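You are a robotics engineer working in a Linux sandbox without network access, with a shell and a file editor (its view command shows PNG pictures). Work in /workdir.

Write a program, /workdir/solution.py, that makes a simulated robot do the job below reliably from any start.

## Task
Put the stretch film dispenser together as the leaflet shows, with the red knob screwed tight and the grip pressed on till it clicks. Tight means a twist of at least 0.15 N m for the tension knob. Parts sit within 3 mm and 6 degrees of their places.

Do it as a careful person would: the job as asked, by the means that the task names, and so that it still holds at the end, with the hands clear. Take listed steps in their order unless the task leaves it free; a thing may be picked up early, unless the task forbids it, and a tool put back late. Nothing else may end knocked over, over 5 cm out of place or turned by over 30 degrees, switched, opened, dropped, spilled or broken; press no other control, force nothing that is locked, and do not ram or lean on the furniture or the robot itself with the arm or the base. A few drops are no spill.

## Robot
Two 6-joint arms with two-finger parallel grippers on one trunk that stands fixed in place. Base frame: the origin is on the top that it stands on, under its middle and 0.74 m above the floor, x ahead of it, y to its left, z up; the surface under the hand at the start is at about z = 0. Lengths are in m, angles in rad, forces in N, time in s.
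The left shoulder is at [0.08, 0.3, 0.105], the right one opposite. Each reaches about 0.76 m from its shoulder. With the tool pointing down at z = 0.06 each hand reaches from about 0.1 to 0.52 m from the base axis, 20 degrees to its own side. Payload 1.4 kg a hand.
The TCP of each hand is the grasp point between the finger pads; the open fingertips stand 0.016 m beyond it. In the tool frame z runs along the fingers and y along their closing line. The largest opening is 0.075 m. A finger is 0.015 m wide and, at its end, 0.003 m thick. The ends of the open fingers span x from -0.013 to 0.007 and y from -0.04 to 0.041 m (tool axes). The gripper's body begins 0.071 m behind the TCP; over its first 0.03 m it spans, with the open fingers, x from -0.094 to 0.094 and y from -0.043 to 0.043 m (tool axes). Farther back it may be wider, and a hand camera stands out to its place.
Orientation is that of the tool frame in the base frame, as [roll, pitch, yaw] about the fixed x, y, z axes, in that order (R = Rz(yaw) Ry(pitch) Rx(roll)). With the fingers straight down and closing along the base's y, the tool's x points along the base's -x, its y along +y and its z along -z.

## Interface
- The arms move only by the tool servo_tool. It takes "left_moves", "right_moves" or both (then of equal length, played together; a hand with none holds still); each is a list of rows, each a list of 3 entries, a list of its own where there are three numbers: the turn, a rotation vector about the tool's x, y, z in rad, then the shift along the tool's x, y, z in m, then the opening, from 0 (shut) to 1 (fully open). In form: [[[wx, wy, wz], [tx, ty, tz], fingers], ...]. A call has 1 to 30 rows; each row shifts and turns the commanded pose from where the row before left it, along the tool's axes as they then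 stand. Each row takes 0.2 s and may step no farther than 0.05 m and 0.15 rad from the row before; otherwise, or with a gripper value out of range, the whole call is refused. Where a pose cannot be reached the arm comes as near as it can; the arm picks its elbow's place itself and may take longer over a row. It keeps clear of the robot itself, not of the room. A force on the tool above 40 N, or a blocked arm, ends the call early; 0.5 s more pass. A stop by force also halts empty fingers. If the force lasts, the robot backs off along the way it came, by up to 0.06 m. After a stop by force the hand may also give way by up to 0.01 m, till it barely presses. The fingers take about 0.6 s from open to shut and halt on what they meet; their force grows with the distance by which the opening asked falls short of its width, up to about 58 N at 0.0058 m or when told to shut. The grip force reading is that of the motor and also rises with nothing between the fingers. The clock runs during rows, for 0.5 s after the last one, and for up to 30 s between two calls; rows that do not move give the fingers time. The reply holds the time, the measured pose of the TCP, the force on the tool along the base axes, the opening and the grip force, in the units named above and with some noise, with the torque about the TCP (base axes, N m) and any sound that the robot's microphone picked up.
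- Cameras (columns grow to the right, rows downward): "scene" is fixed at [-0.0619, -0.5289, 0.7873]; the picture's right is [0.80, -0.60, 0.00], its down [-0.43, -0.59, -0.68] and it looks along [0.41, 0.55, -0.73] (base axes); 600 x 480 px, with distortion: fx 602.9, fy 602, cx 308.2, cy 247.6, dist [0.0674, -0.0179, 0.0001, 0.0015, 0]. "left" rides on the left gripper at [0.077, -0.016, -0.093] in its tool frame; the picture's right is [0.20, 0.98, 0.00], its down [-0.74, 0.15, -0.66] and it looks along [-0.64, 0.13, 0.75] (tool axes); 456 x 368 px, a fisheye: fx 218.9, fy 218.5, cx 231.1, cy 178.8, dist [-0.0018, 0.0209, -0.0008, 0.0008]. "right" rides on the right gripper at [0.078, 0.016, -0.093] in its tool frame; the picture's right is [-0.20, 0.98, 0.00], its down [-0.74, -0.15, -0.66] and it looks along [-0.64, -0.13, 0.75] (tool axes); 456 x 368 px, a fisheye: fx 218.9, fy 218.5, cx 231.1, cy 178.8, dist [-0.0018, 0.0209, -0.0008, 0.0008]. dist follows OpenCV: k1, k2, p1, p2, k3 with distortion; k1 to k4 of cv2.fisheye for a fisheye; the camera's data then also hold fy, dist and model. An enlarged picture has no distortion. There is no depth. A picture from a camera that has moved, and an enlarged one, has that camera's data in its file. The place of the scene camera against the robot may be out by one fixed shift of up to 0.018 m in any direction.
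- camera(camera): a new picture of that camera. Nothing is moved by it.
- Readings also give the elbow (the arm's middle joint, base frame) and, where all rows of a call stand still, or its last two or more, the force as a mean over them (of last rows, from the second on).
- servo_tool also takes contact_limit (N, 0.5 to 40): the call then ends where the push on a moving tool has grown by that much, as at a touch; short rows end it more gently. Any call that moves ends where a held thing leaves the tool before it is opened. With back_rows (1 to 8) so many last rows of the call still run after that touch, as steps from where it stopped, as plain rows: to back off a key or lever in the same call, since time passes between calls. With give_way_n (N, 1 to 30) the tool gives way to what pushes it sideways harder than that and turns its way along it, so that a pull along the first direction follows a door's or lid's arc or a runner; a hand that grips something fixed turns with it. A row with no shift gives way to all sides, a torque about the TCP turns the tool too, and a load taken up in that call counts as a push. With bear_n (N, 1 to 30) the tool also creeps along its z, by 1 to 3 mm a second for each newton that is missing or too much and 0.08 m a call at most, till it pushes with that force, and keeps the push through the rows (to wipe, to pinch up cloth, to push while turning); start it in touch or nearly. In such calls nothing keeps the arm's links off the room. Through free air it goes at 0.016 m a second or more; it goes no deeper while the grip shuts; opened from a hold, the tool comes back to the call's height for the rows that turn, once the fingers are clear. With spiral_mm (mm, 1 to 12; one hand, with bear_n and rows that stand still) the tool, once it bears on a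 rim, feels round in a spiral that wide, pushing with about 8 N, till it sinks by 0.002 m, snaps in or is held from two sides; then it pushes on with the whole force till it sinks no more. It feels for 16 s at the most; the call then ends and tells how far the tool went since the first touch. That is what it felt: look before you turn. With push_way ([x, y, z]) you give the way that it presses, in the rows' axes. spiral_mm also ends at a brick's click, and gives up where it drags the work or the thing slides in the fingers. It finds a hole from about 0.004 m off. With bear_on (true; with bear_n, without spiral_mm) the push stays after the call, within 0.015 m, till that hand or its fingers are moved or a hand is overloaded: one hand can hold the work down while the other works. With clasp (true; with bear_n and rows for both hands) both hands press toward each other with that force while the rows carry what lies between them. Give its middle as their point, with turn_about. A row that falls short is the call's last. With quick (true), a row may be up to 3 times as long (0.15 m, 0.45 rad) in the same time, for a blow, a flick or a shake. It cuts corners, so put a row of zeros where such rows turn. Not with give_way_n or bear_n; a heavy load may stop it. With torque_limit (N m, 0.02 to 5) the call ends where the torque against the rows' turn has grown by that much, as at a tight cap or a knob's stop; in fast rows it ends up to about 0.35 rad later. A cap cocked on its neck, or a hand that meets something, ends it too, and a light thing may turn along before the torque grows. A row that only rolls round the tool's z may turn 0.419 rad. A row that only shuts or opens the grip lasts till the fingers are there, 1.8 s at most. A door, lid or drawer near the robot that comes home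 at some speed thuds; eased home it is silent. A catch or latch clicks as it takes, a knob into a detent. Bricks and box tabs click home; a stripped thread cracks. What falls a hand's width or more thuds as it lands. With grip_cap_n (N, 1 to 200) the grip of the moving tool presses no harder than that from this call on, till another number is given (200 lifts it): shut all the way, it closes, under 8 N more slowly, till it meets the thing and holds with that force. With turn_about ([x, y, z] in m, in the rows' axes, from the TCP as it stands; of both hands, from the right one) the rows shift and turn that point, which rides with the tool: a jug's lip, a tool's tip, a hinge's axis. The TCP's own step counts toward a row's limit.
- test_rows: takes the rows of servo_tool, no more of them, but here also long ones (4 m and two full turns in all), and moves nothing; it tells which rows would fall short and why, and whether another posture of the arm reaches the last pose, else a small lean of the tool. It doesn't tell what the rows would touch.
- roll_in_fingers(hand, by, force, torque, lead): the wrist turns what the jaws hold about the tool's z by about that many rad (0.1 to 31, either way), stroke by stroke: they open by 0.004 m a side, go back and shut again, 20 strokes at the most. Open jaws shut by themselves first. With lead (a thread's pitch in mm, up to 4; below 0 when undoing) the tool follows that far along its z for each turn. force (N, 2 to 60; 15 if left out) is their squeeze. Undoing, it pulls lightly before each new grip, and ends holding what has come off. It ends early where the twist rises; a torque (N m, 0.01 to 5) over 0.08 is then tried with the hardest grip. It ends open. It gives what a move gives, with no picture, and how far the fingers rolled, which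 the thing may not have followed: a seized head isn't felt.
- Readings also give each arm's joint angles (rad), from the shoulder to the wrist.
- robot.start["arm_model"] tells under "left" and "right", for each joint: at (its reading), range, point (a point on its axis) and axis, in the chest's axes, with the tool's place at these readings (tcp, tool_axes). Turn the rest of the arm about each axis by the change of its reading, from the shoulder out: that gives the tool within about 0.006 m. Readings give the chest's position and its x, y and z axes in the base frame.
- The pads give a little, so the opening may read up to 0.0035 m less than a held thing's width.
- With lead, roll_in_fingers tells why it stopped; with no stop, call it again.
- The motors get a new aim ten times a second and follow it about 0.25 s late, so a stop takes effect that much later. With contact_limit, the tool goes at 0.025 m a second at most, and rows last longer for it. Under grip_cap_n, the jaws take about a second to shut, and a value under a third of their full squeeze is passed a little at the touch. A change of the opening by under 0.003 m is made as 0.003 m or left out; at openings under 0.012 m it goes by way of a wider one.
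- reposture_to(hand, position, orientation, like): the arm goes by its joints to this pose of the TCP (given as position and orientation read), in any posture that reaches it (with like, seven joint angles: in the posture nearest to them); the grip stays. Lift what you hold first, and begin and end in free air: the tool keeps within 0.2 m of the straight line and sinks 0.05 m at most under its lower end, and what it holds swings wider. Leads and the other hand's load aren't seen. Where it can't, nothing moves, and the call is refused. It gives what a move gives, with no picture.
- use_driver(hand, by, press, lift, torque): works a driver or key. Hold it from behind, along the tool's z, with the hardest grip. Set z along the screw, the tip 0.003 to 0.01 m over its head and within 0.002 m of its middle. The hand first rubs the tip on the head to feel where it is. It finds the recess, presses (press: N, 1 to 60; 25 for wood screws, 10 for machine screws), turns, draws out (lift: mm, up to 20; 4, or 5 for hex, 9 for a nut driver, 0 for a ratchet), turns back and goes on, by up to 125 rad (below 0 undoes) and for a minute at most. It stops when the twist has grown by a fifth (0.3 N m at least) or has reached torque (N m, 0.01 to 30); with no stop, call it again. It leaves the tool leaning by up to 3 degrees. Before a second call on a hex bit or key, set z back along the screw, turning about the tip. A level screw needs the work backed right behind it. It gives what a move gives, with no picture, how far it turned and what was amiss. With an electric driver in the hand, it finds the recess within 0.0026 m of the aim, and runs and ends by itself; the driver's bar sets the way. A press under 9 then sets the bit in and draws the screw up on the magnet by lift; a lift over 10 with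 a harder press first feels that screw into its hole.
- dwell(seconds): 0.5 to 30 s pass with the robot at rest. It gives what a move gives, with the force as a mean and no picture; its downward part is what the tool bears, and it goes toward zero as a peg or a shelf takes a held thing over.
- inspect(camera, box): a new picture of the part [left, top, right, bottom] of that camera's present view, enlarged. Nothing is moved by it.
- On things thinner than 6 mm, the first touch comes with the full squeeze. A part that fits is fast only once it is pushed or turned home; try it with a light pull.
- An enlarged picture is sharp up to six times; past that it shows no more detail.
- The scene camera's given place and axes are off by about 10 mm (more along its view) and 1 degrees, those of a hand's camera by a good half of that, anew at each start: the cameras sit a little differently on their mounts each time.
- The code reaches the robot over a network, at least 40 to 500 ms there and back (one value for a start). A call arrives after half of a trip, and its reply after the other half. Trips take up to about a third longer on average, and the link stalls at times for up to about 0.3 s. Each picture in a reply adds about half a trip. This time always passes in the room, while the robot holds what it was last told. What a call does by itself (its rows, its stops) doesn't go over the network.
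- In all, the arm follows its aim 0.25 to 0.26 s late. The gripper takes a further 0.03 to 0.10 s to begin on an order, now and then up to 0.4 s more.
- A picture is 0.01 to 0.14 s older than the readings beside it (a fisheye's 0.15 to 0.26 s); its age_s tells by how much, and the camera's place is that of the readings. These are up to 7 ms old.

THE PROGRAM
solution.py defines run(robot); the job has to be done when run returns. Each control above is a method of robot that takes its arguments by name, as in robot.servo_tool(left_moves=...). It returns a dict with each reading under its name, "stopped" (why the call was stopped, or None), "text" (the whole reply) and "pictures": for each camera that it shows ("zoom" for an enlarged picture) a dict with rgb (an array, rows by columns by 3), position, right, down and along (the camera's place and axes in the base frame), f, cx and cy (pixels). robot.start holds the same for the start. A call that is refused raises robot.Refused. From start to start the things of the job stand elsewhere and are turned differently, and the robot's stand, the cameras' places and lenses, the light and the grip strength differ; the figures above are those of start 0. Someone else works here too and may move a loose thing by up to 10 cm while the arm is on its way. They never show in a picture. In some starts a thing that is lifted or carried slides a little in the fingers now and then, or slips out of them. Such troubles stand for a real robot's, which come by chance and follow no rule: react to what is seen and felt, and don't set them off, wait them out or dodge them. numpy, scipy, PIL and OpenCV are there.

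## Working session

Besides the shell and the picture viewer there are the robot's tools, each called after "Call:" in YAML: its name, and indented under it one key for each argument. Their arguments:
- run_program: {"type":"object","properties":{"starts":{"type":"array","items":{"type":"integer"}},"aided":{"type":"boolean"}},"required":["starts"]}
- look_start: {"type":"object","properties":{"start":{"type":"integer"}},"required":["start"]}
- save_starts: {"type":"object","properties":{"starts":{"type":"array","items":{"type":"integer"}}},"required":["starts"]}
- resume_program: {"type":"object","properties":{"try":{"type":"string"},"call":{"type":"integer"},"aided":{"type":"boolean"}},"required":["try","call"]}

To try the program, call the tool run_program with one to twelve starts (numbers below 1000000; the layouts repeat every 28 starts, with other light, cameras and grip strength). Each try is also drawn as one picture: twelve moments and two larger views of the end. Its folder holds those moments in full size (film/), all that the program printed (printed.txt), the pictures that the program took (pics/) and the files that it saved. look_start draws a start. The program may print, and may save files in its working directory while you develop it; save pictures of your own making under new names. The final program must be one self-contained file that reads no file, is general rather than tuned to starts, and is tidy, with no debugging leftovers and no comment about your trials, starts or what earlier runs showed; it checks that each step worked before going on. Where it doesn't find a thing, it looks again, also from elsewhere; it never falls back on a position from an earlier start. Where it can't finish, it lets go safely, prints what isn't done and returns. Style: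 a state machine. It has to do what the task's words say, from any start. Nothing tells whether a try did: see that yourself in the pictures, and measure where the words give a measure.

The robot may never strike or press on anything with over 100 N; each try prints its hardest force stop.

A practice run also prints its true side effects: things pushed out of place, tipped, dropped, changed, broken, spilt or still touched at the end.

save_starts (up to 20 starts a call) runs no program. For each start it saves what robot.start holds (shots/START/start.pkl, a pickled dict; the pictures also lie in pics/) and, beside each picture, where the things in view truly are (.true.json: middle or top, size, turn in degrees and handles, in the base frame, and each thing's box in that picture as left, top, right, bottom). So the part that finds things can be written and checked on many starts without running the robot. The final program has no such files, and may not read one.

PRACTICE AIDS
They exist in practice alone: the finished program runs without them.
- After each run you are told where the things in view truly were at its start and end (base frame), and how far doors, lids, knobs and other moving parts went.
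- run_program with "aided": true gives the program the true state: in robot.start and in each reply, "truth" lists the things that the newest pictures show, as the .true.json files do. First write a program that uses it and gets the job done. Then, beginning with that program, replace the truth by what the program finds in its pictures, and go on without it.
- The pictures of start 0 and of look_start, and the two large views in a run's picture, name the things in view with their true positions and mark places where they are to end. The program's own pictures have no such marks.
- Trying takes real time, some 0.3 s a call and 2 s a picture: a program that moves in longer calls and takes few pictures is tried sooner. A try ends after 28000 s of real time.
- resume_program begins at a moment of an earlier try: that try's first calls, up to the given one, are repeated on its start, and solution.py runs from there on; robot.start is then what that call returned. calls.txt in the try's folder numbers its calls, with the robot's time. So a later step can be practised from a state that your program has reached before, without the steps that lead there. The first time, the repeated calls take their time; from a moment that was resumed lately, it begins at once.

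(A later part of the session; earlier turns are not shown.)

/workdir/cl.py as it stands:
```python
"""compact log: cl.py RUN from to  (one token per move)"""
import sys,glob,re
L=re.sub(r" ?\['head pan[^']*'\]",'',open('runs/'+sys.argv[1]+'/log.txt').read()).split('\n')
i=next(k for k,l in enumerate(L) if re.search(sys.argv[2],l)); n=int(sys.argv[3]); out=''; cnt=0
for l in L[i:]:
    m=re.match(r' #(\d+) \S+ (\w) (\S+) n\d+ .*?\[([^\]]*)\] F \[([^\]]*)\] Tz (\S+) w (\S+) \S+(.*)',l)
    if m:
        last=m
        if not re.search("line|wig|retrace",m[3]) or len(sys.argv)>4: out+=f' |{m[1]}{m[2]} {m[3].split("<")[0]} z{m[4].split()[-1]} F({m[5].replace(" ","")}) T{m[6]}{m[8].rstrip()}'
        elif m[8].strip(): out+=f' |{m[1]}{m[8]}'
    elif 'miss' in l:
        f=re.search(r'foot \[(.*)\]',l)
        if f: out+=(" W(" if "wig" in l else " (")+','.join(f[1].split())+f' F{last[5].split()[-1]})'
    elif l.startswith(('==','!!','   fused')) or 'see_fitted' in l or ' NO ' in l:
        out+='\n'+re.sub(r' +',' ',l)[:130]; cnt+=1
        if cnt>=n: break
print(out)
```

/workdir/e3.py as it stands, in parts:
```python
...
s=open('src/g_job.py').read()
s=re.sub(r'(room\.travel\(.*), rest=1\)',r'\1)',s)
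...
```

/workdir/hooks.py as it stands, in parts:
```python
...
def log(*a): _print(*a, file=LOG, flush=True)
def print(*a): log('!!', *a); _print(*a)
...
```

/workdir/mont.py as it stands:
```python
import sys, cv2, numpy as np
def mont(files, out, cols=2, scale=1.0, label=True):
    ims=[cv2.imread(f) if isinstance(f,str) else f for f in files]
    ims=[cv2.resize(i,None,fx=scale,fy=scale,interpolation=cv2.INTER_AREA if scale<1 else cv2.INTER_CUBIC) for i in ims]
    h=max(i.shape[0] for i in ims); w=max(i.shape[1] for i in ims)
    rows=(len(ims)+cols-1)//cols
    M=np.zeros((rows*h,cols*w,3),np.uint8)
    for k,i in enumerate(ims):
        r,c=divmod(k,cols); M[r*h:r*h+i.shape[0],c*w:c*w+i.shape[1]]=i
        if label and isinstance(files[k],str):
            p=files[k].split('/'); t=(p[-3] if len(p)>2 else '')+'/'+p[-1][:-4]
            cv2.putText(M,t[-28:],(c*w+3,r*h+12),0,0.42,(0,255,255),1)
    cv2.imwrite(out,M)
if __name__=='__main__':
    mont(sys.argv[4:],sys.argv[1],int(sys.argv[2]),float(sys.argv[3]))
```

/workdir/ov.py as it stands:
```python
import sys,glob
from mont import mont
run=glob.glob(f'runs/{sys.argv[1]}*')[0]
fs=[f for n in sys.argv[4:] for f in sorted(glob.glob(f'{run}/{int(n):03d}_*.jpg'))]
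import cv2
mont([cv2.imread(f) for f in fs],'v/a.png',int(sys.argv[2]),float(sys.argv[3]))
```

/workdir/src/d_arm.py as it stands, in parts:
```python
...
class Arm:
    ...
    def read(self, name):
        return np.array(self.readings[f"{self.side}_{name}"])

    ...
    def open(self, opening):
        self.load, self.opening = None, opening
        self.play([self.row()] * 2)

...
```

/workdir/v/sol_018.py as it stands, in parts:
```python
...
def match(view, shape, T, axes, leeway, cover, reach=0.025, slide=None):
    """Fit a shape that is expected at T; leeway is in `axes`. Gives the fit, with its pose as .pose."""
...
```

```bash
cd /workdir && python3 cl.py 018_start12 "== pick stretch" 22 | cut -c1-420 | head -30; grep "see_load\|see_from_side\|see_rod" runs/018_start12/log.txt | sed -n '/^13[0-9]/,$p' | head -14 | cut -c1-170
```

```text
== pick stretch film roll left call 129 cpu 20 |130r travel z265.3 F(0.1,0.5,-0.3) T-0.02 |131l travel z170.4 F(1.2,-0.4,0.8) T-0.01 |137l shut z81.4 F(-0.1,-0.2,1.3) T0.01 (107.1,193.4,24.1 F-1.5)
== carry stretch film roll left call 139 cpu 21
== thread stretch film roll left call 139 cpu 21 |140l travel z269.5 F(2.0,3.9,-1.7) T-0.01 |141r travel z278.9 F(-0.2,-1.2,-0.8) T-0.03 (51.,2.6,178.1 F1.2)
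145_see_frame NO 0.37 n128 {'steel': 0.27, 'dark': 0.2, 'blue': 0.62} left shift at tip [-2.5 0.7 6.5] tilt [-0.1 0.4] err [ 5.7 1
146_see_rod NO 0.21 n38 left shift at tip [-5.2 -7.4 -0.3]
147_see_frame NO 0.45 n204 {'steel': 0.57, 'brown': 1.0, 'dark': 0.34, 'blue': 0.34} right shift at tip [ 6.6 -11.4 6.9] tilt [ 2.
 fused [ 56.4 -1. 171. ] [-7.6 3.9] middle [ 49.8 2.4 220.4] truly [ 51. 18. 190.] 4 (17.5,-14.2,167.5 F-3.5)
153_see_from_side NO 0.50 n101 own [ 6. -4.5 166.7] [13.5 -4.8]
 fused [ 6. -4.5 166.7] [13.5 -4.8] middle [ 17.8 -8.7 215.1] truly [ 11. -9. 196.] 15 (22.,-9.8,165.7 F0.5)
159_see_from_side NO 0.53 n105 own [ 14.8 -12.5 164.4] [ 6.8 -0.5]
 fused [ 14.8 -12.5 164.4] [ 6.8 -0.5] middle [ 20.8 -12.9 214.1] truly [ 17. -12. 194.] 7 (46.2,0.7,167.3 F0.7) (46.8,3.,166.3 F-2.5) (44.3,3.7,159.9 F-4.2) (42.6,1.9,158.1 F0.5) (40.3,2.4,152.8 F3.3) (39.8,0.2,149.8 F2.7) (42.8,-1.1,149.2 F1.7) (43.5,-1.5,143.7 F4.4) (42.1,-1.6,132.6 F3.0) (55.9,-9.4,129.8 F4.7) W(55.4,-8.2,127.2 F7.7) (77.6,-21.2,108.6 F6.6)
!! Setback: the stretch film roll does not sit well in the hand
== recover stretch film roll left call 174 cpu 24 (54.2,-8.8,132.9 F-4.5) |177l open z230.1 F(-0.5,-0.2,-0.4) T0.0  ['heard: thud']
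== choose stretch film roll left call 177 cpu 24
== survey stretch film roll left call 177 cpu 24 |178r travel z266.3 F(0.8,0.2,0.5) T0.0 |179l travel z236.8 F(0.2,0.0,0.7) T-0.01
== choose stretch film roll left call 181 cpu 25
== pick stretch film roll left call 181 cpu 25 |182l travel z133.9 F(-0.6,-0.1,-1.3) T0.0
== choose stretch film roll left call 185 cpu 25
== pick stretch film roll left call 185 cpu 25 |186l travel z128.3 F(0.2,0.1,-1.8) T0.01 |192l shut z30.5 F(-0.3,0.9,0.8) T-0.02 (48.1,149.9,52.9 F-0.8)
== carry stretch film roll left call 194 cpu 27
== thread stretch film roll left call 194 cpu 27 |195l travel z266.3 F(0.8,-1.0,-1.0) T0.08 |196l travel z253.2 F(0.1,-1.1,-3.0) T0.04 |197r travel z264.9 F(1.4,1.3,2.8) T-0.01 (42.5,-0.6,171.9 F-0.3)
201_see_frame NO 0.50 n47 left shift at tip [0.6 0.4 0.9] tilt [0. 0.] err [ 8.7 -2.8 0.9] ttilt 0
139_see_load ok 0.47 n82  left stretch film roll held [28.4 -0.3 66.9] axis [-30.2   0.1] err [ 9.6  0.6 15.6] ttilt 1
144_see_load ok 0.57 n96  left stretch film roll held [26.6 -0.7 76.4] axis [-23.5   1.1] err [ 6.9 -4.6 24.4] ttilt 4
146_see_rod NO 0.21 n38  left shift at tip [-5.2 -7.4 -0.3]
see_from_side no view
150_see_load ok 0.53 n104  left stretch film roll held [42.2  0.3 73.3] axis [-35.9  -0.1] err [13.6 -4.8 17. ] ttilt 15
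153_see_from_side NO 0.50 n101  own [  6.   -4.5 166.7] [13.5 -4.8]
156_see_load ok 0.50 n95  left stretch film roll held [45.   0.1 70.2] axis [-38.9   0.1] err [14.3 -1.4 20.3] ttilt 7
159_see_from_side NO 0.53 n105  own [ 14.8 -12.5 164.4] [ 6.8 -0.5]
174_see_load ok 0.22 n38  left stretch film roll held [45.   0.1 70.2] axis [-38.9   0.1] err [ 81.2 -50.9 -38.8] ttilt 91
176_see_load ok 0.20 n35  left stretch film roll held [45.   0.1 70.2] axis [-38.9   0.1] err [ 71.7 -46.5 -47.5] ttilt 102
194_see_load ok 0.83 n151  left stretch film roll held [ 56.9  -0.1 -17.4] axis [-80.9   0.1] err [ 4.9 -4.6 -2.6] ttilt 90
200_see_load ok 0.92 n162  left stretch film roll held [ 56.9   0.3 -16.2] axis [-81.7  -0.2] err [9.  0.1 4.1] ttilt 179
202_see_rod ok 0.69 n97  left shift at tip [ 2.6  3.7 -0.4]
204_see_from_side ok 0.88 n161  own [ 41.1  -4.9 172.5] [-0.8  0.3] side [ 42.4  -4.  168. ] [1.2 0.7]
```

```bash
cd /workdir && python3 - <<'E'
import re,glob
for f in sorted(glob.glob('runs/01[4-8]*/log.txt')):
    L=open(f).read().split('\n')
    for i,l in enumerate(L):
        if 'is not in the hand' in l:
            print(f[5:-8],l[12:])
            j=max(k for k in range(i) if 'shut<pick' in L[k])
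            for m in L[j:i]:
                if m.startswith(' #'): print('   ',re.sub(r"F \[.*?\] Tz \S+|\{.*?\}|the commanded.*?(?=\[|$)| +(?= )",'',m)[:130])
                elif 'see_load' in m: print('     ',m[:150])
            m=next((m for m in L[i:] if 'see_loose ok' in m and l.split('the ')[1].split(' is')[0] in m),''); print('   ->',m[:170])
E
python3 ov.py 018_start12 4 0.6 139 144 150 156
```

```text
017_start7 the thrust collar is not in the hand
     #272 407.4s l shut<pick n3  [ 454.4 -163.9 27.2]  w 0.0288 37.5 
     #273 409.2s l line<line n6 [ 452.2 -161.1 51.7]  w 0.0288 37.3 
      274_see_load ok 0.64 n78  left thrust collar held [-2.6  0.6 26.5] axis [-44.8  -0.2] err [22.6 -3.1  0.4] ttilt 1
     #275 411.6s l travel<thread n26 [ 452.4 -154.4 174.9]  w 0.0 0.1 stopped in row 7 (left hand): the held thing left the tool; ['he
   -> 280_see_loose ok 0.95 n70  left thrust collar [ 480.6 -167.6   11.5] shift [-2.5  0.8 -0.5] up 1.0 tilt [-0.2  0.2] err [15.6  1.4 -1. ] ttilt 0
018_start10 the thrust collar is not in the hand
     #247 436.4s l shut<pick n3  [426.9 -98.8 42.2]  w 0.0007 0.0 
   -> 254_see_loose ok 0.95 n84  left thrust collar [ 442.7 -101.6   14.2] shift [-4.5  3.2  2.2] up 1.0 tilt [-0.4  0.4] err [9.6 1.4 1.7] ttilt 0
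018_start15 the brake disc is not in the hand
     #68 116.6s l shut<pick n3  [417.1 200.1 30.8]  w 0.0418 34.3 
     #69 118.4s l line<line n6 [415.7 200.5 61.6]  w 0.0418 34.6 
      070_see_load ok 1.00 n164  left brake disc held [-2.7  0.1 19.6] axis [-2.2 -0.7] err [ 0.1 15.7 -2.1] ttilt 1
     #71 128.5s l travel<relay n30 [258.1 -86.6 124.7]  w 0.0 16.4 stopped in row 30 (left hand): the held thing left the tool; ['hear
   -> 076_see_loose ok 1.00 n151  left brake disc [276.7 -80.8  12.9] shift [-2.7  1.5  0.9] up 1.0 tilt [-0.3  0.7] err [12.7  6.3  0.4] ttilt 0
018_start17 the tension knob is not in the hand
     #297 522.9s l shut<pick n3  [277.2 -12.2 32.6]  w 0.0367 36.0 
     #298 524.9s l line<line n6 [277.1 -10.7 65.2]  w 0.0367 35.9 
      299_see_load ok 0.81 n110  left tension knob held [ 1.4 -0.4 21.2] axis [-22.3   0.2] err [  5.7 -11.2   2.2] ttilt 0
     #300 530.3s l travel<thread n18 [340.9 71.4 209.9]  w 0.0 40.7 stopped in row 14 (left hand): the held thing left the tool; ['hea
   -> 331_see_loose ok 0.81 n113  right tension knob [316.5  11.7  31. ] shift [-0.6 -6.6 -2.5] up -0.0 tilt [-57.1   4.3] err [  6.1 -21.3   0. ] ttilt 90
018_start19 the rubber grip is not in the hand
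     #424 817.1s r shut<pick n3  [ 399.2 -371.3 28. ]  w 0.0286 5.1 
     #425 819.1s r line<line n6 [ 397. -369.6 59. ]  w 0.0286 5.9 
      426_see_load ok 1.00 n156  right rubber grip held [61.  -0.2 14.8] axis [-81.4   0. ] err [11.7  8.6 -6.6] ttilt 92
     #427 821.9s r travel<thread n30 [ 397.4 -371.3 166.8]  w 0.0167 0.1 stopped in row 5 (right hand): the held thing left the tool; 
   -> 442_see_loose ok 0.88 n166  right rubber grip [ 520.4 -452.6   14.6] shift [ 12.4 -16.5 -15.7] up -0.0 tilt [-47.8 -31.6] err [22.6  7.1 -3.7] ttilt 91
018_start9 the tension knob is not in the hand
     #296 496.1s r shut<pick n3  [ 284.5 -258.8 33.4]  w 0.0367 36.2 
     #297 498.1s r line<line n6 [ 284.8 -258.7 65.9]  w 0.0367 35.9 
      298_see_load ok 0.82 n113  right tension knob held [ 1.7  0.4 21.8] axis [-22.4  -0.1] err [ 3.6  3.1 -2.4] ttilt 0
     #299 504.6s r travel<relay n20 [265.7 -30.3 72.6]  w 0.0031 0.0 stopped in row 20 (right hand): the held thing left the tool; 
   -> 306_see_loose ok 0.97 n157  left tension knob [272.7 -20.7  15.9] shift [-3.9  5.5  3.9] up 1.0 tilt [-0.2  0.4] err [5.7 4.4 3.4] ttilt 0
```

View /workdir/v/a.png

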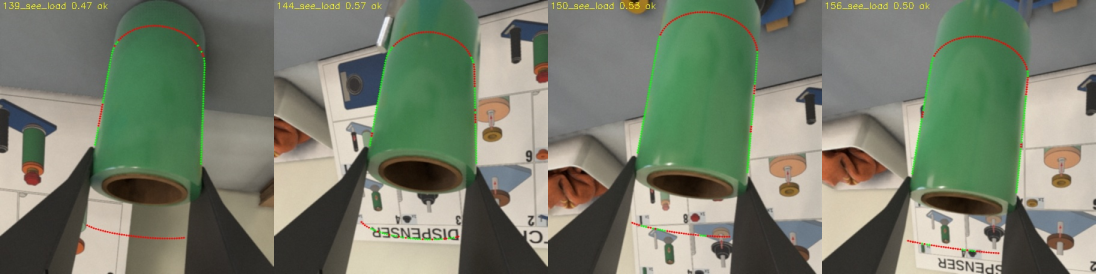

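```bash
cd /workdir
python3 - <<'E'
import re,glob,collections,numpy as np
S=collections.defaultdict(list)
for f in sorted(glob.glob('runs/01[78]*/log.txt')):
    seq=[]; out=[]
    def flush():
        if len(seq)>1:
            A=np.array([s[1] for s in seq]); d=np.abs(np.diff(A,axis=0)).max()
            if d>2.5: out.append(f"{seq[0][0][:6]}:{np.round(A[-1]-A[0],0).astype(int).tolist()}{[s[2] for s in seq][:3]}")
        seq.clear()
    for l in open(f):
        if 'shut<pick' in l: flush()
        m=re.match(r'\d+_see_load \w+ (\S+) n\d+ +\w+ (.*) held \[(.*?)\] axis \[(.*?)\]',l)
        if m: seq.append((m[2],[float(x) for x in (m[3]+' '+m[4]).split()],float(m[1]))); S[m[2]].append(float(m[1]))
    flush(); print(f[5:-8],*out) if out else 0
for k,v in S.items(): print(k,len(v),np.percentile(v,[0,3,10,50]).round(2))
E
grep "see_loose\|see_load" runs/018_start10/log.txt | sed -n '/^23[89]\|^24[0-9]/p' | cut -c1-170;  grep "see_loose" runs/018_start15/log.txt | sed -n '/^4[5-7]/p' | cut -c1-170 | head -9; python3 cl.py 018_start13 "== pick orange" 7 a | cut -c1-500
```

```text
017_start1 tensio:[0, 0, 1, -3, 0][0.61, 0.75, 0.71]
017_start3 orange:[-2, 0, 4, -3, 0][1.0, 0.93, 0.99] thrust:[1, 0, 3, 0, 1][1.0, 0.96] tensio:[2, 0, 1, -7, 0][0.99, 0.92, 0.96]
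017_start7 stretc:[1, 0, 0, -3, 0][0.9, 0.84, 0.82] thrust:[2, -1, -4, 1, 0][0.7, 0.95, 0.9]
017_start8 tensio:[2, 0, 1, -4, 0][0.86, 0.84, 0.9] rubber:[-1, 2, -10, 6, -1][1.0, 1.0, 0.75]
018_start12 black :[1, 0, 3, 0, 0][0.94, 0.92] stretc:[17, 0, 3, -9, 0][0.47, 0.57, 0.53] stretc:[18, 0, 1, -5, 0][0.83, 0.92, 0.92] tensio:[1, 0, 1, -3, 0][0.84, 0.73]
018_start15 stretc:[4, 0, 4, 1, 0][0.91, 0.93, 0.9]
018_start19 thrust:[2, 0, 4, -3, -1][0.99, 0.97, 0.97]
018_start9 stretc:[3, -1, 6, 0, 1][0.96, 0.94, 0.94] rubber:[6, 0, 1, -1, 0][0.76, 1.0]
brake disc 41 [0.77 0.82 0.84 0.98]
black core plug 40 [0.83 0.83 0.85 0.92]
stretch film roll 140 [0.2  0.5  0.76 0.84]
orange core plug 74 [0.84 0.87 0.92 1.  ]
thrust collar 55 [0.64 0.82 0.95 1.  ]
tension knob 75 [0.16 0.63 0.71 0.82]
rubber grip 45 [0.7  0.73 0.75 0.91]
240_see_loose ok 0.89 n138  left thrust collar [439.5 -98.4  11.3] shift [-0.8  0.9 -3. ] up 1.0 tilt [-0.9  1.1] err [ 8.4  1.7 -1.2] ttilt 0
242_see_loose ok 0.94 n135  left thrust collar [439.7 -98.2  11.9] shift [0.2 0.2 0.6] up 1.0 tilt [-0.9  1.3] err [ 8.6  1.9 -0.6] ttilt 0
459_see_loose ok 0.85 n196  right rubber grip [ 489.3 -188.1   26.1] shift [2.7 6.3 1.3] up -0.0 tilt [-28.2 -49.9] err [14.2 14.  -4. ] ttilt 91
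461_see_loose NO 0.82 n155  right rubber grip [ 489.5 -188.1   27.2] shift [ 0.2 -0.   1.1] up -0.0 tilt [-28.2 -49.9] err [14.4 14.  -2.6] ttilt 91
464_see_loose NO 0.42 n59  right rubber grip [235.1 205.3  24.1] shift [-88.8  13.2  -6.2] up -0.0 tilt [57.   6.2] err [-158.3  461.3   -5.2] ttilt 91
465_see_loose NO 0.46 n58  right rubber grip [415.1 166.8  28.4] shift [ 3.8 11.2 -1.9] up -0.0 tilt [23.  52.4] err [-10.9 467.2  -2.4] ttilt 91
466_see_loose NO 0.00 n0  right rubber grip [ 326.2 -252.8   30.3] shift [ 0.  0. -0.] up -0.0 tilt [-26.5  50.8] err [-147.3   46.    -0.1] ttilt 91
467_see_loose NO 0.43 n65  right rubber grip [286.3  16.   30. ] shift [ 39.1 108.9  -0.3] up -0.0 tilt [-26.4 -50.9] err [-187.   217.2   -0.4] ttilt 91
471_see_loose NO 0.10 n15  left rubber grip [157.8 647.2  31.8] shift [  9.6 148.4   1.5] up -0.0 tilt [ -2.5 -57.2] err [-292.6  842.3    1.4] ttilt 91
472_see_loose NO 0.10 n7  left rubber grip [ 478.6 -119.8   34.5] shift [ 47.8 -71.2   4.2] up -0.0 tilt [-45.5  34.8] err [-13.1 163.6   4. ] ttilt 91
473_see_loose NO 0.15 n34  left rubber grip [414.4 246.6  30.6] shift [0.4 3.2 0.3] up -0.0 tilt [-36.4 -44.2] err [-68.6 454.2   0.3] ttilt 91

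== pick orange core plug left call 194 cpu 25 |195r travel z264. F(-0.5,-0.2,0.5) T0.0 |196l travel z107.7 F(0.4,-1.0,-0.1) T0.0 |200l line z63.6 F(1.4,-1.9,-0.7) T-0.01 |202l line z56.8 F(4.1,-6.0,1.2) T0.04 |203l line z53.9 F(0.8,-1.7,1.0) T-0.01 |204l line z56.8 F(-0.3,0.1,-0.3) T0.02 |205l line z57.3 F(-0.7,1.0,-0.2) T0.02 |206l retrace z71.7 F(-1.2,2.0,-0.3) T0.0
!! Setback: something is in the way of the left fingers
== recover orange core plug left call 206 cpu 27 |207l line z124. F(-0.7,1.2,0.0) T-0.01
== choose orange core plug left call 207 cpu 27
== pick orange core plug left call 207 cpu 27 |208l travel z103.1 F(0.6,-2.2,0.4) T0.0 |212l line z66.3 F(-1.5,2.2,-1.5) T0.03 |214l line z59.6 F(1.2,-2.8,0.5) T0.02 |215l line z52.9 F(1.2,-1.7,0.5) T-0.01 |216l line z52. F(1.2,-1.5,-0.2) T0.02 |217l line z57.2 F(-0.6,0.0,0.0) T-0.01 |218l retrace z74.4 F(-0.1,-2.2,-0.4) T-0.02
!! Setback: something is in the way of the left fingers
== recover orange core plug left call 218 cpu 29
```

```bash
cd /workdir && sed -n '/== pick thrust collar left call 237/,/Setback/p' runs/018_start10/log.txt | cut -c1-150 | head -22; sed -n '/#200 /,/#206/p' runs/018_start13/log.txt | grep miss | head; python3 - <<'E'
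import glob,cv2
from mont import mont
fs=[glob.glob(p)[0] for p in ('runs/018_start15/459_*','runs/018_start15/461_*','runs/018_start17/331_*','runs/018_start17/33[3-5]_*')]+sorted(glob.glob('runs/018_start17/33[3-8]_*'))[1:3]
mont([cv2.imread(f) for f in fs],'v/a.png',3,.7)
E
```

```text
== pick thrust collar left call 237 cpu 33
 #238 420.5s r travel<park n21  [ 281.1 -393.4  259.6] F [1.4, 0.0, 0.7] Tz 0.02 w 0.0729 0.0  
 #239 425.8s l travel<pick n21  [429.4 -97.8  94.2] F [3.4, -2.5, 1.9] Tz -0.04 w 0.0474 0.0  
240_see_loose ok 0.89 n138  left thrust collar [439.5 -98.4  11.3] shift [-0.8  0.9 -3. ] up 1.0 tilt [-0.9  1.1] err [ 8.4  1.7 -1.2] ttilt 0
 #241 428.4s l line<line n5  [425.1 -95.3  40.2] F [4.8, -5.8, 0.5] Tz -0.05 w 0.0474 0.0  
      miss [-1.2  2.3 -7.5] [ 0.7  0.5 -0.1]
242_see_loose ok 0.94 n135  left thrust collar [439.7 -98.2  11.9] shift [0.2 0.2 0.6] up 1.0 tilt [-0.9  1.3] err [ 8.6  1.9 -0.6] ttilt 0
 #243 430.1s l line<line n1  [427.1 -96.8  39.3] F [-2.6, 2.0, -0.9] Tz -0.03 w 0.0474 0.1  
      miss [0.7 0.6 0.4] [-0.1 -0.1  0.2]
 #244 431.3s l line<line n2  [427.4 -99.2  41. ] F [-3.0, 3.3, -1.6] Tz -0.02 w 0.0474 0.2  
      miss [ 1.1 -1.8  5. ] [-0.3 -0.2 -0. ]
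 #245 432.5s l line<line n2  [425.8 -97.9  33.4] F [2.4, -2.0, 1.5] Tz 0.02 w 0.0474 0.1  
      miss [-0.6 -0.5 -2.5] [-0.   0.   0.1]
 #246 433.8s l line<line n2  [425.6 -97.2  35.6] F [-0.5, 0.6, -0.3] Tz 0.03 w 0.0474 0.0  
      miss [-0.8  0.2 -0.3] [ 0.1  0.2 -0.1]
 #247 436.4s l shut<pick n3 {'grip_cap_n': 40} [426.9 -98.8  42.2] F [-1.1, 0.7, 0.2] Tz 0.0 w 0.0007 0.0  
!! Setback: the thrust collar is not in the hand
      miss [ 0.4  0.4 -3. ] [ 0.7  0.3 -0.1]
      miss [ 1.3  0.8 -0.4] [0.3 0.2 0.2]
      miss [-2.  -1.2 -0.1] [-0.5 -0.1 -0.1]
      miss [-1.2 -0.6  2.8] [-0.4 -0.1 -0. ]
      miss [-0.2 -0.8  3.2] [-0.2 -0.   0. ]
```

View /workdir/v/a.png

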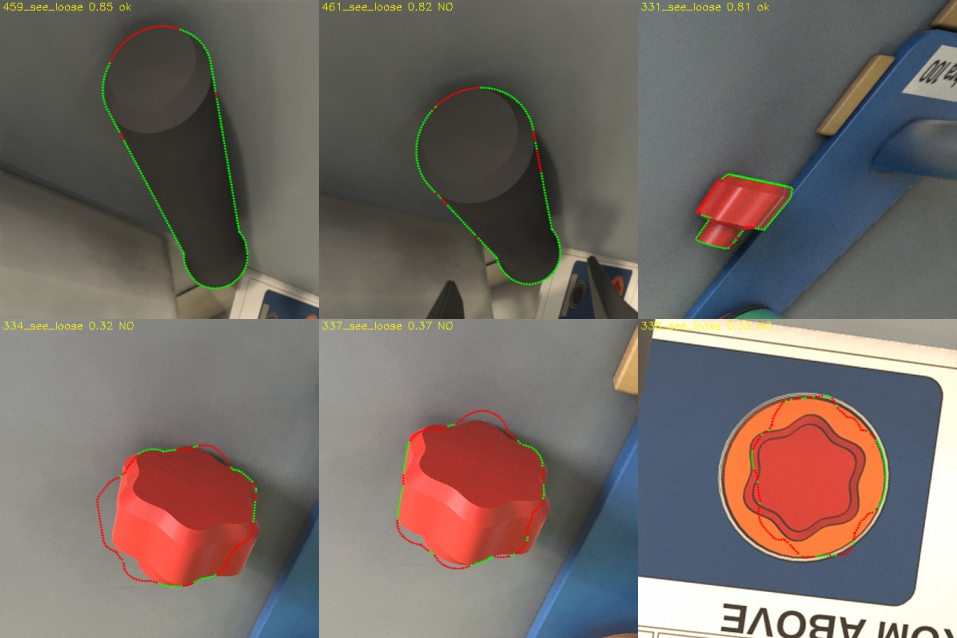

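```bash
cd /workdir && wc -l src/*.py hooks.py
```

```text
  111 src/a_geom.py
  113 src/b_things.py
  196 src/c_vision.py
  202 src/d_arm.py
  116 src/e_room.py
  127 src/f_sight.py
  705 src/g_job.py
  115 hooks.py
 1685 total
```

```bash
cd /workdir && cat src/a_geom.py src/b_things.py
```

```text
from collections import namedtuple
from functools import lru_cache
from itertools import product

import cv2
import numpy as np
from scipy.optimize import least_squares
from scipy.spatial.transform import Rotation

# ---------------------------------------------------------------- geometry

X, Y, Z = np.eye(3)
DEG = np.pi / 180
MM = 0.001


def unit(v):
    v = np.asarray(v, float)
    return v / (np.linalg.norm(v, axis=-1, keepdims=True) + 1e-12)


def norm(v):
    return np.linalg.norm(v, axis=-1)


def rot(w):
    return cv2.Rodrigues(np.asarray(w, float))[0]


def rotvec(R):
    return Rotation.from_matrix(R[:3, :3]).as_rotvec()


def swing(a, b):
    """The least rotation that takes direction a to direction b."""
    axis = np.cross(a, b)
    return rot(unit(axis) * np.arctan2(norm(axis), np.dot(a, b)))


def pose(p=(0, 0, 0), R=None):
    T = np.eye(4)
    T[:3, 3] = p
    if R is not None:
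        T[:3, :3] = R
    return T


def inv(T):
    return pose(-T[:3, :3].T @ T[:3, 3], T[:3, :3].T)


def apply(T, points):
    return np.asarray(points) @ T[:3, :3].T + T[:3, 3]


def twist(x):
    return pose(x[:3], rot(x[3:6]))


def untwist(T):
    return np.r_[T[:3, 3], rotvec(T)]


def turn_about(point, R):
    return pose(point - R @ point, R)


def levelled(T, point):
    """The pose set level, with this point of it kept in its place."""
    R = rot(Z * heading(T[:3, 0]))
    return pose(apply(T, point) - R @ point, R)


def wrap(a):
    return (a + np.pi) % (2 * np.pi) - np.pi


def heading(v):
    return np.arctan2(v[1], v[0])


def level(yaw):
    return np.array([np.cos(yaw), np.sin(yaw), 0.0])


def angle_about(axis, a, b):
    a, b = a - axis * (a @ axis), b - axis * (b @ axis)
    return np.arctan2(axis @ np.cross(a, b), a @ b)


def tool_axes(yaw, tilt):
    """Fingers down with the camera behind them, swung by tilt toward the heading yaw."""
    return rot(Z * yaw) @ rot(-Y * tilt) @ np.diag([-1.0, 1.0, -1.0])


def facing(T):
    """The heading yaw of a tool's pose."""
    return heading(np.cross(T[:3, 1], Z))


def lathe(profile, centre=(0, 0), n=48):
    """The corners of a convex turned body; (radius, height) pairs and centre are in mm."""
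    a = np.arange(n) * 2 * np.pi / n
    return MM * np.vstack([np.c_[centre[0] + r * np.cos(a), centre[1] + r * np.sin(a), np.full(n, z)]
                           for r, z in profile])


def box(xs, ys, zs):
    return np.array([[x, y, z] for x in xs for y in ys for z in zs], float)


# ---------------------------------------------------------------- the things

BOARD = 0.012
PLATE = 0.008
SPINDLE_X, SPINDLE_TOP = 0.042, 0.156
POST_X, POST_TOP = -0.056, 0.108
FULL_OPENING = 0.075
TIP = np.array([-0.002, 0.0, 0.016])

CHROMA = np.array([[1, -1, 0] / np.sqrt(2), [1, 1, -2] / np.sqrt(6)], np.float32)
HUES = {"blue": (-118, 25), "brown": (59, 12), "green": (172, 28), "orange": (60, 12), "brass": (78, 9), "red": (34, 12)}


def puck(radius, low, high, edge):
    return lathe([(radius - edge, low), (radius, low + edge), (radius, high - edge), (radius - edge, high)])


class Kind:
    """A sort of part. Its origin is the middle of its foot, and its z is up once it is fitted.

    Given in mm: seat, the height of its foot in the frame; width, where it is gripped; tip, the
    height of the fingertips on it. tilt is how far the hand best leans with it, in degrees."""

    def __init__(self, name, tone, bodies, seat=0, width=0, tip=0, tilt=0, squeeze=40, rod=(SPINDLE_X, SPINDLE_TOP)):
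        self.name, self.tone, self.squeeze = name, tone, squeeze
        self.seat, self.width, self.tip, self.tilt = seat * MM, width * MM, tip * MM, tilt * DEG
        self.rod_x, self.rod_top = rod
        self.shape = [(tone, body) for body in bodies]
        self.corners = np.vstack(bodies)
        self.height, self.radius = self.corners[:, 2].max(), norm(self.corners[:, :2]).max()
        self.middle = Z * self.height / 2
        self.solids = list({(0, 0, 0, round(norm(b[:, :2]).max(), 4), b[:, 2].min(), b[:, 2].max()) for b in bodies})
        self.opening = min(FULL_OPENING, 2 * self.radius + 0.017)


DISC = Kind("brake disc", "brown", [puck(22, 0, 9, 0.6)], seat=8, width=44, tip=5, tilt=33)
BLACK_PLUG = Kind("black core plug", "dark", [puck(29, 0, 5.5, 0.6), lathe([(18.6, 5.5), (18.6, 20.6), (16, 27)])],
                  seat=17, width=37.2, tip=11, tilt=30)
ROLL = Kind("stretch film roll", "green", [puck(28.1, 0, 100, 1.3)], seat=22.5, width=56, tip=59, tilt=30, squeeze=20)
ORANGE_PLUG = Kind("orange core plug", "orange", [lathe([(16, 0), (18.6, 6), (18.6, 20)]), puck(28, 20, 29, 0.6)],
                   seat=102.5, width=56, tip=25, tilt=24)
COLLAR = Kind("thrust collar", "brass", [puck(15, 0, 9, 0.75)], seat=131.5, width=30, tip=5, tilt=24)
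KNOB = Kind("tension knob", "red",
            [puck(11, 0, 10.5, 0.5), lathe([(18.4, 10), (18.4, 21.7), (15.4, 25)])]
            + [lathe([(7.4, 10), (7.4, 21.7), (4.4, 25)], 14.1 * level(a * DEG), 24) for a in range(30, 360, 60)],
            seat=140.5, width=37.2, tip=7, tilt=22)
GRIP = Kind("rubber grip", "dark", [lathe([(18.3, 0), (18.3, 6.4), (15.7, 12.3)]), lathe([(15.7, 12.3), (15.7, 107.8), (13.5, 110)])],
            seat=8, width=31.4, tip=62, squeeze=6, rod=(POST_X, POST_TOP))
STACK = [DISC, BLACK_PLUG, ROLL, ORANGE_PLUG, COLLAR, KNOB]
PARTS = STACK + [GRIP]

FRAME = Kind("dispenser frame", "blue",
             [np.vstack([lathe([(7.5, 0), (7.5, 7.2), (6.7, 8)], (x, y), 24) for x in (-77.5, 77.5) for y in (-32.5, 32.5)])])
RODS = [(SPINDLE_X, 0, 0, 0.005, 0, SPINDLE_TOP), (POST_X, 0, 0, 0.008, 0, POST_TOP)]
STOPS = (0, 0.0895, 0.044, 0.005, 0, 0.0055)
FRAME.solids = [(0, 0.08, 0.035, 0.005, 0, PLATE), STOPS] + RODS


def seat_of(kind, height=None):
    """A part's pose in the frame: seated, or with its foot at this height."""
    return pose([kind.rod_x, 0, kind.seat if height is None else height])


def moved(shape, T):
    return [(tone, apply(T, body)) for tone, body in shape]


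def frame_shape(fitted):
    """The frame with these parts on it, as seen from above and from the side of the post."""
    shape, top = list(FRAME.shape), PLATE / MM
    for kind in STACK:
        if kind in fitted:
            shape += [(tone, b) for tone, b in moved(kind.shape, seat_of(kind)) if b[:, 2].max() > (top + 1) * MM]
            top = (kind.seat + kind.height) / MM
    for radius, low, high in ((5, top, 136), (4, max(top, 136), SPINDLE_TOP / MM)):
        if low < high:
            shape.append(("steel", lathe([(radius, low), (radius, high - 0.5), (radius - 0.5, high)], (SPINDLE_X / MM, 0), 24)))
    if GRIP in fitted:
        return shape + moved(GRIP.shape, seat_of(GRIP))
    return shape + [("steel", lathe([(8, PLATE / MM), (8, POST_TOP / MM - 4), (5.8, POST_TOP / MM)], (POST_X / MM, 0), 24))]


def finger_shape(opening):
    """The fingers in tool axes; each row is a cross-section: z, front x, back x, thickness."""
    sections = np.array([(16, 3.8, -8.9, 2.85), (-11.8, 4.2, -29, 7.5), (-45, 6.4, -53, 19), (-60, 7, -94, 24)]) * MM
    bodies = []
    for pair in zip(sections, sections[1:]):
        for side in (-1, 1):
            body = np.array([(x, y, z) for z, front, back, thick in pair
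                             for x, y in ((front, 0), (front, thick), (back, 0), (back, 0.00285))])
            body[:, 1] = side * (body[:, 1] + opening / 2 + 0.0002)
            bodies.append(body)
    return [("dark" if k < 4 else None, body) for k, body in enumerate(bodies)]


@lru_cache(maxsize=None)
def finger_points(opening):
    """Points on the outside of the fingers, in tool axes."""
    points = []
    for z in np.linspace(0.016, -0.06, 13):
        back = np.interp(z, [-0.045, 0.016], [-0.094, -0.009])
        front, thick = np.interp(z, [0, 0.016], [0.007, 0.004]), np.interp(z, [-0.06, -0.012, 0.016], [0.027, 0.008, 0.003])
        for x in np.linspace(front, back, 2 + int((front - back) / 0.014)):
            points += [(x, side * (opening / 2 + y), z) for side in (-1, 1) for y in (0, thick)]
    return np.array(points)


# The palm, the camera's bar and the wrist, as lowest and highest corners in tool axes.
HAND_BLOCKS = np.array([[(-94, -43, -110), (7, 43, -60)], [(0, -32, -120), (98, 32, -90)], [(-84, -40, -205), (-4, 40, -110)]]) * MM
HAND_POINTS = np.vstack([box(*np.linspace(low, high, 5).T[:2], (low[2], high[2])) for low, high in HAND_BLOCKS])
ROD_POINTS = np.array([(x, 0, z, radius) for x, _, _, radius, _, top in RODS for z in np.linspace(0.02, top - radius, 20)])
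```

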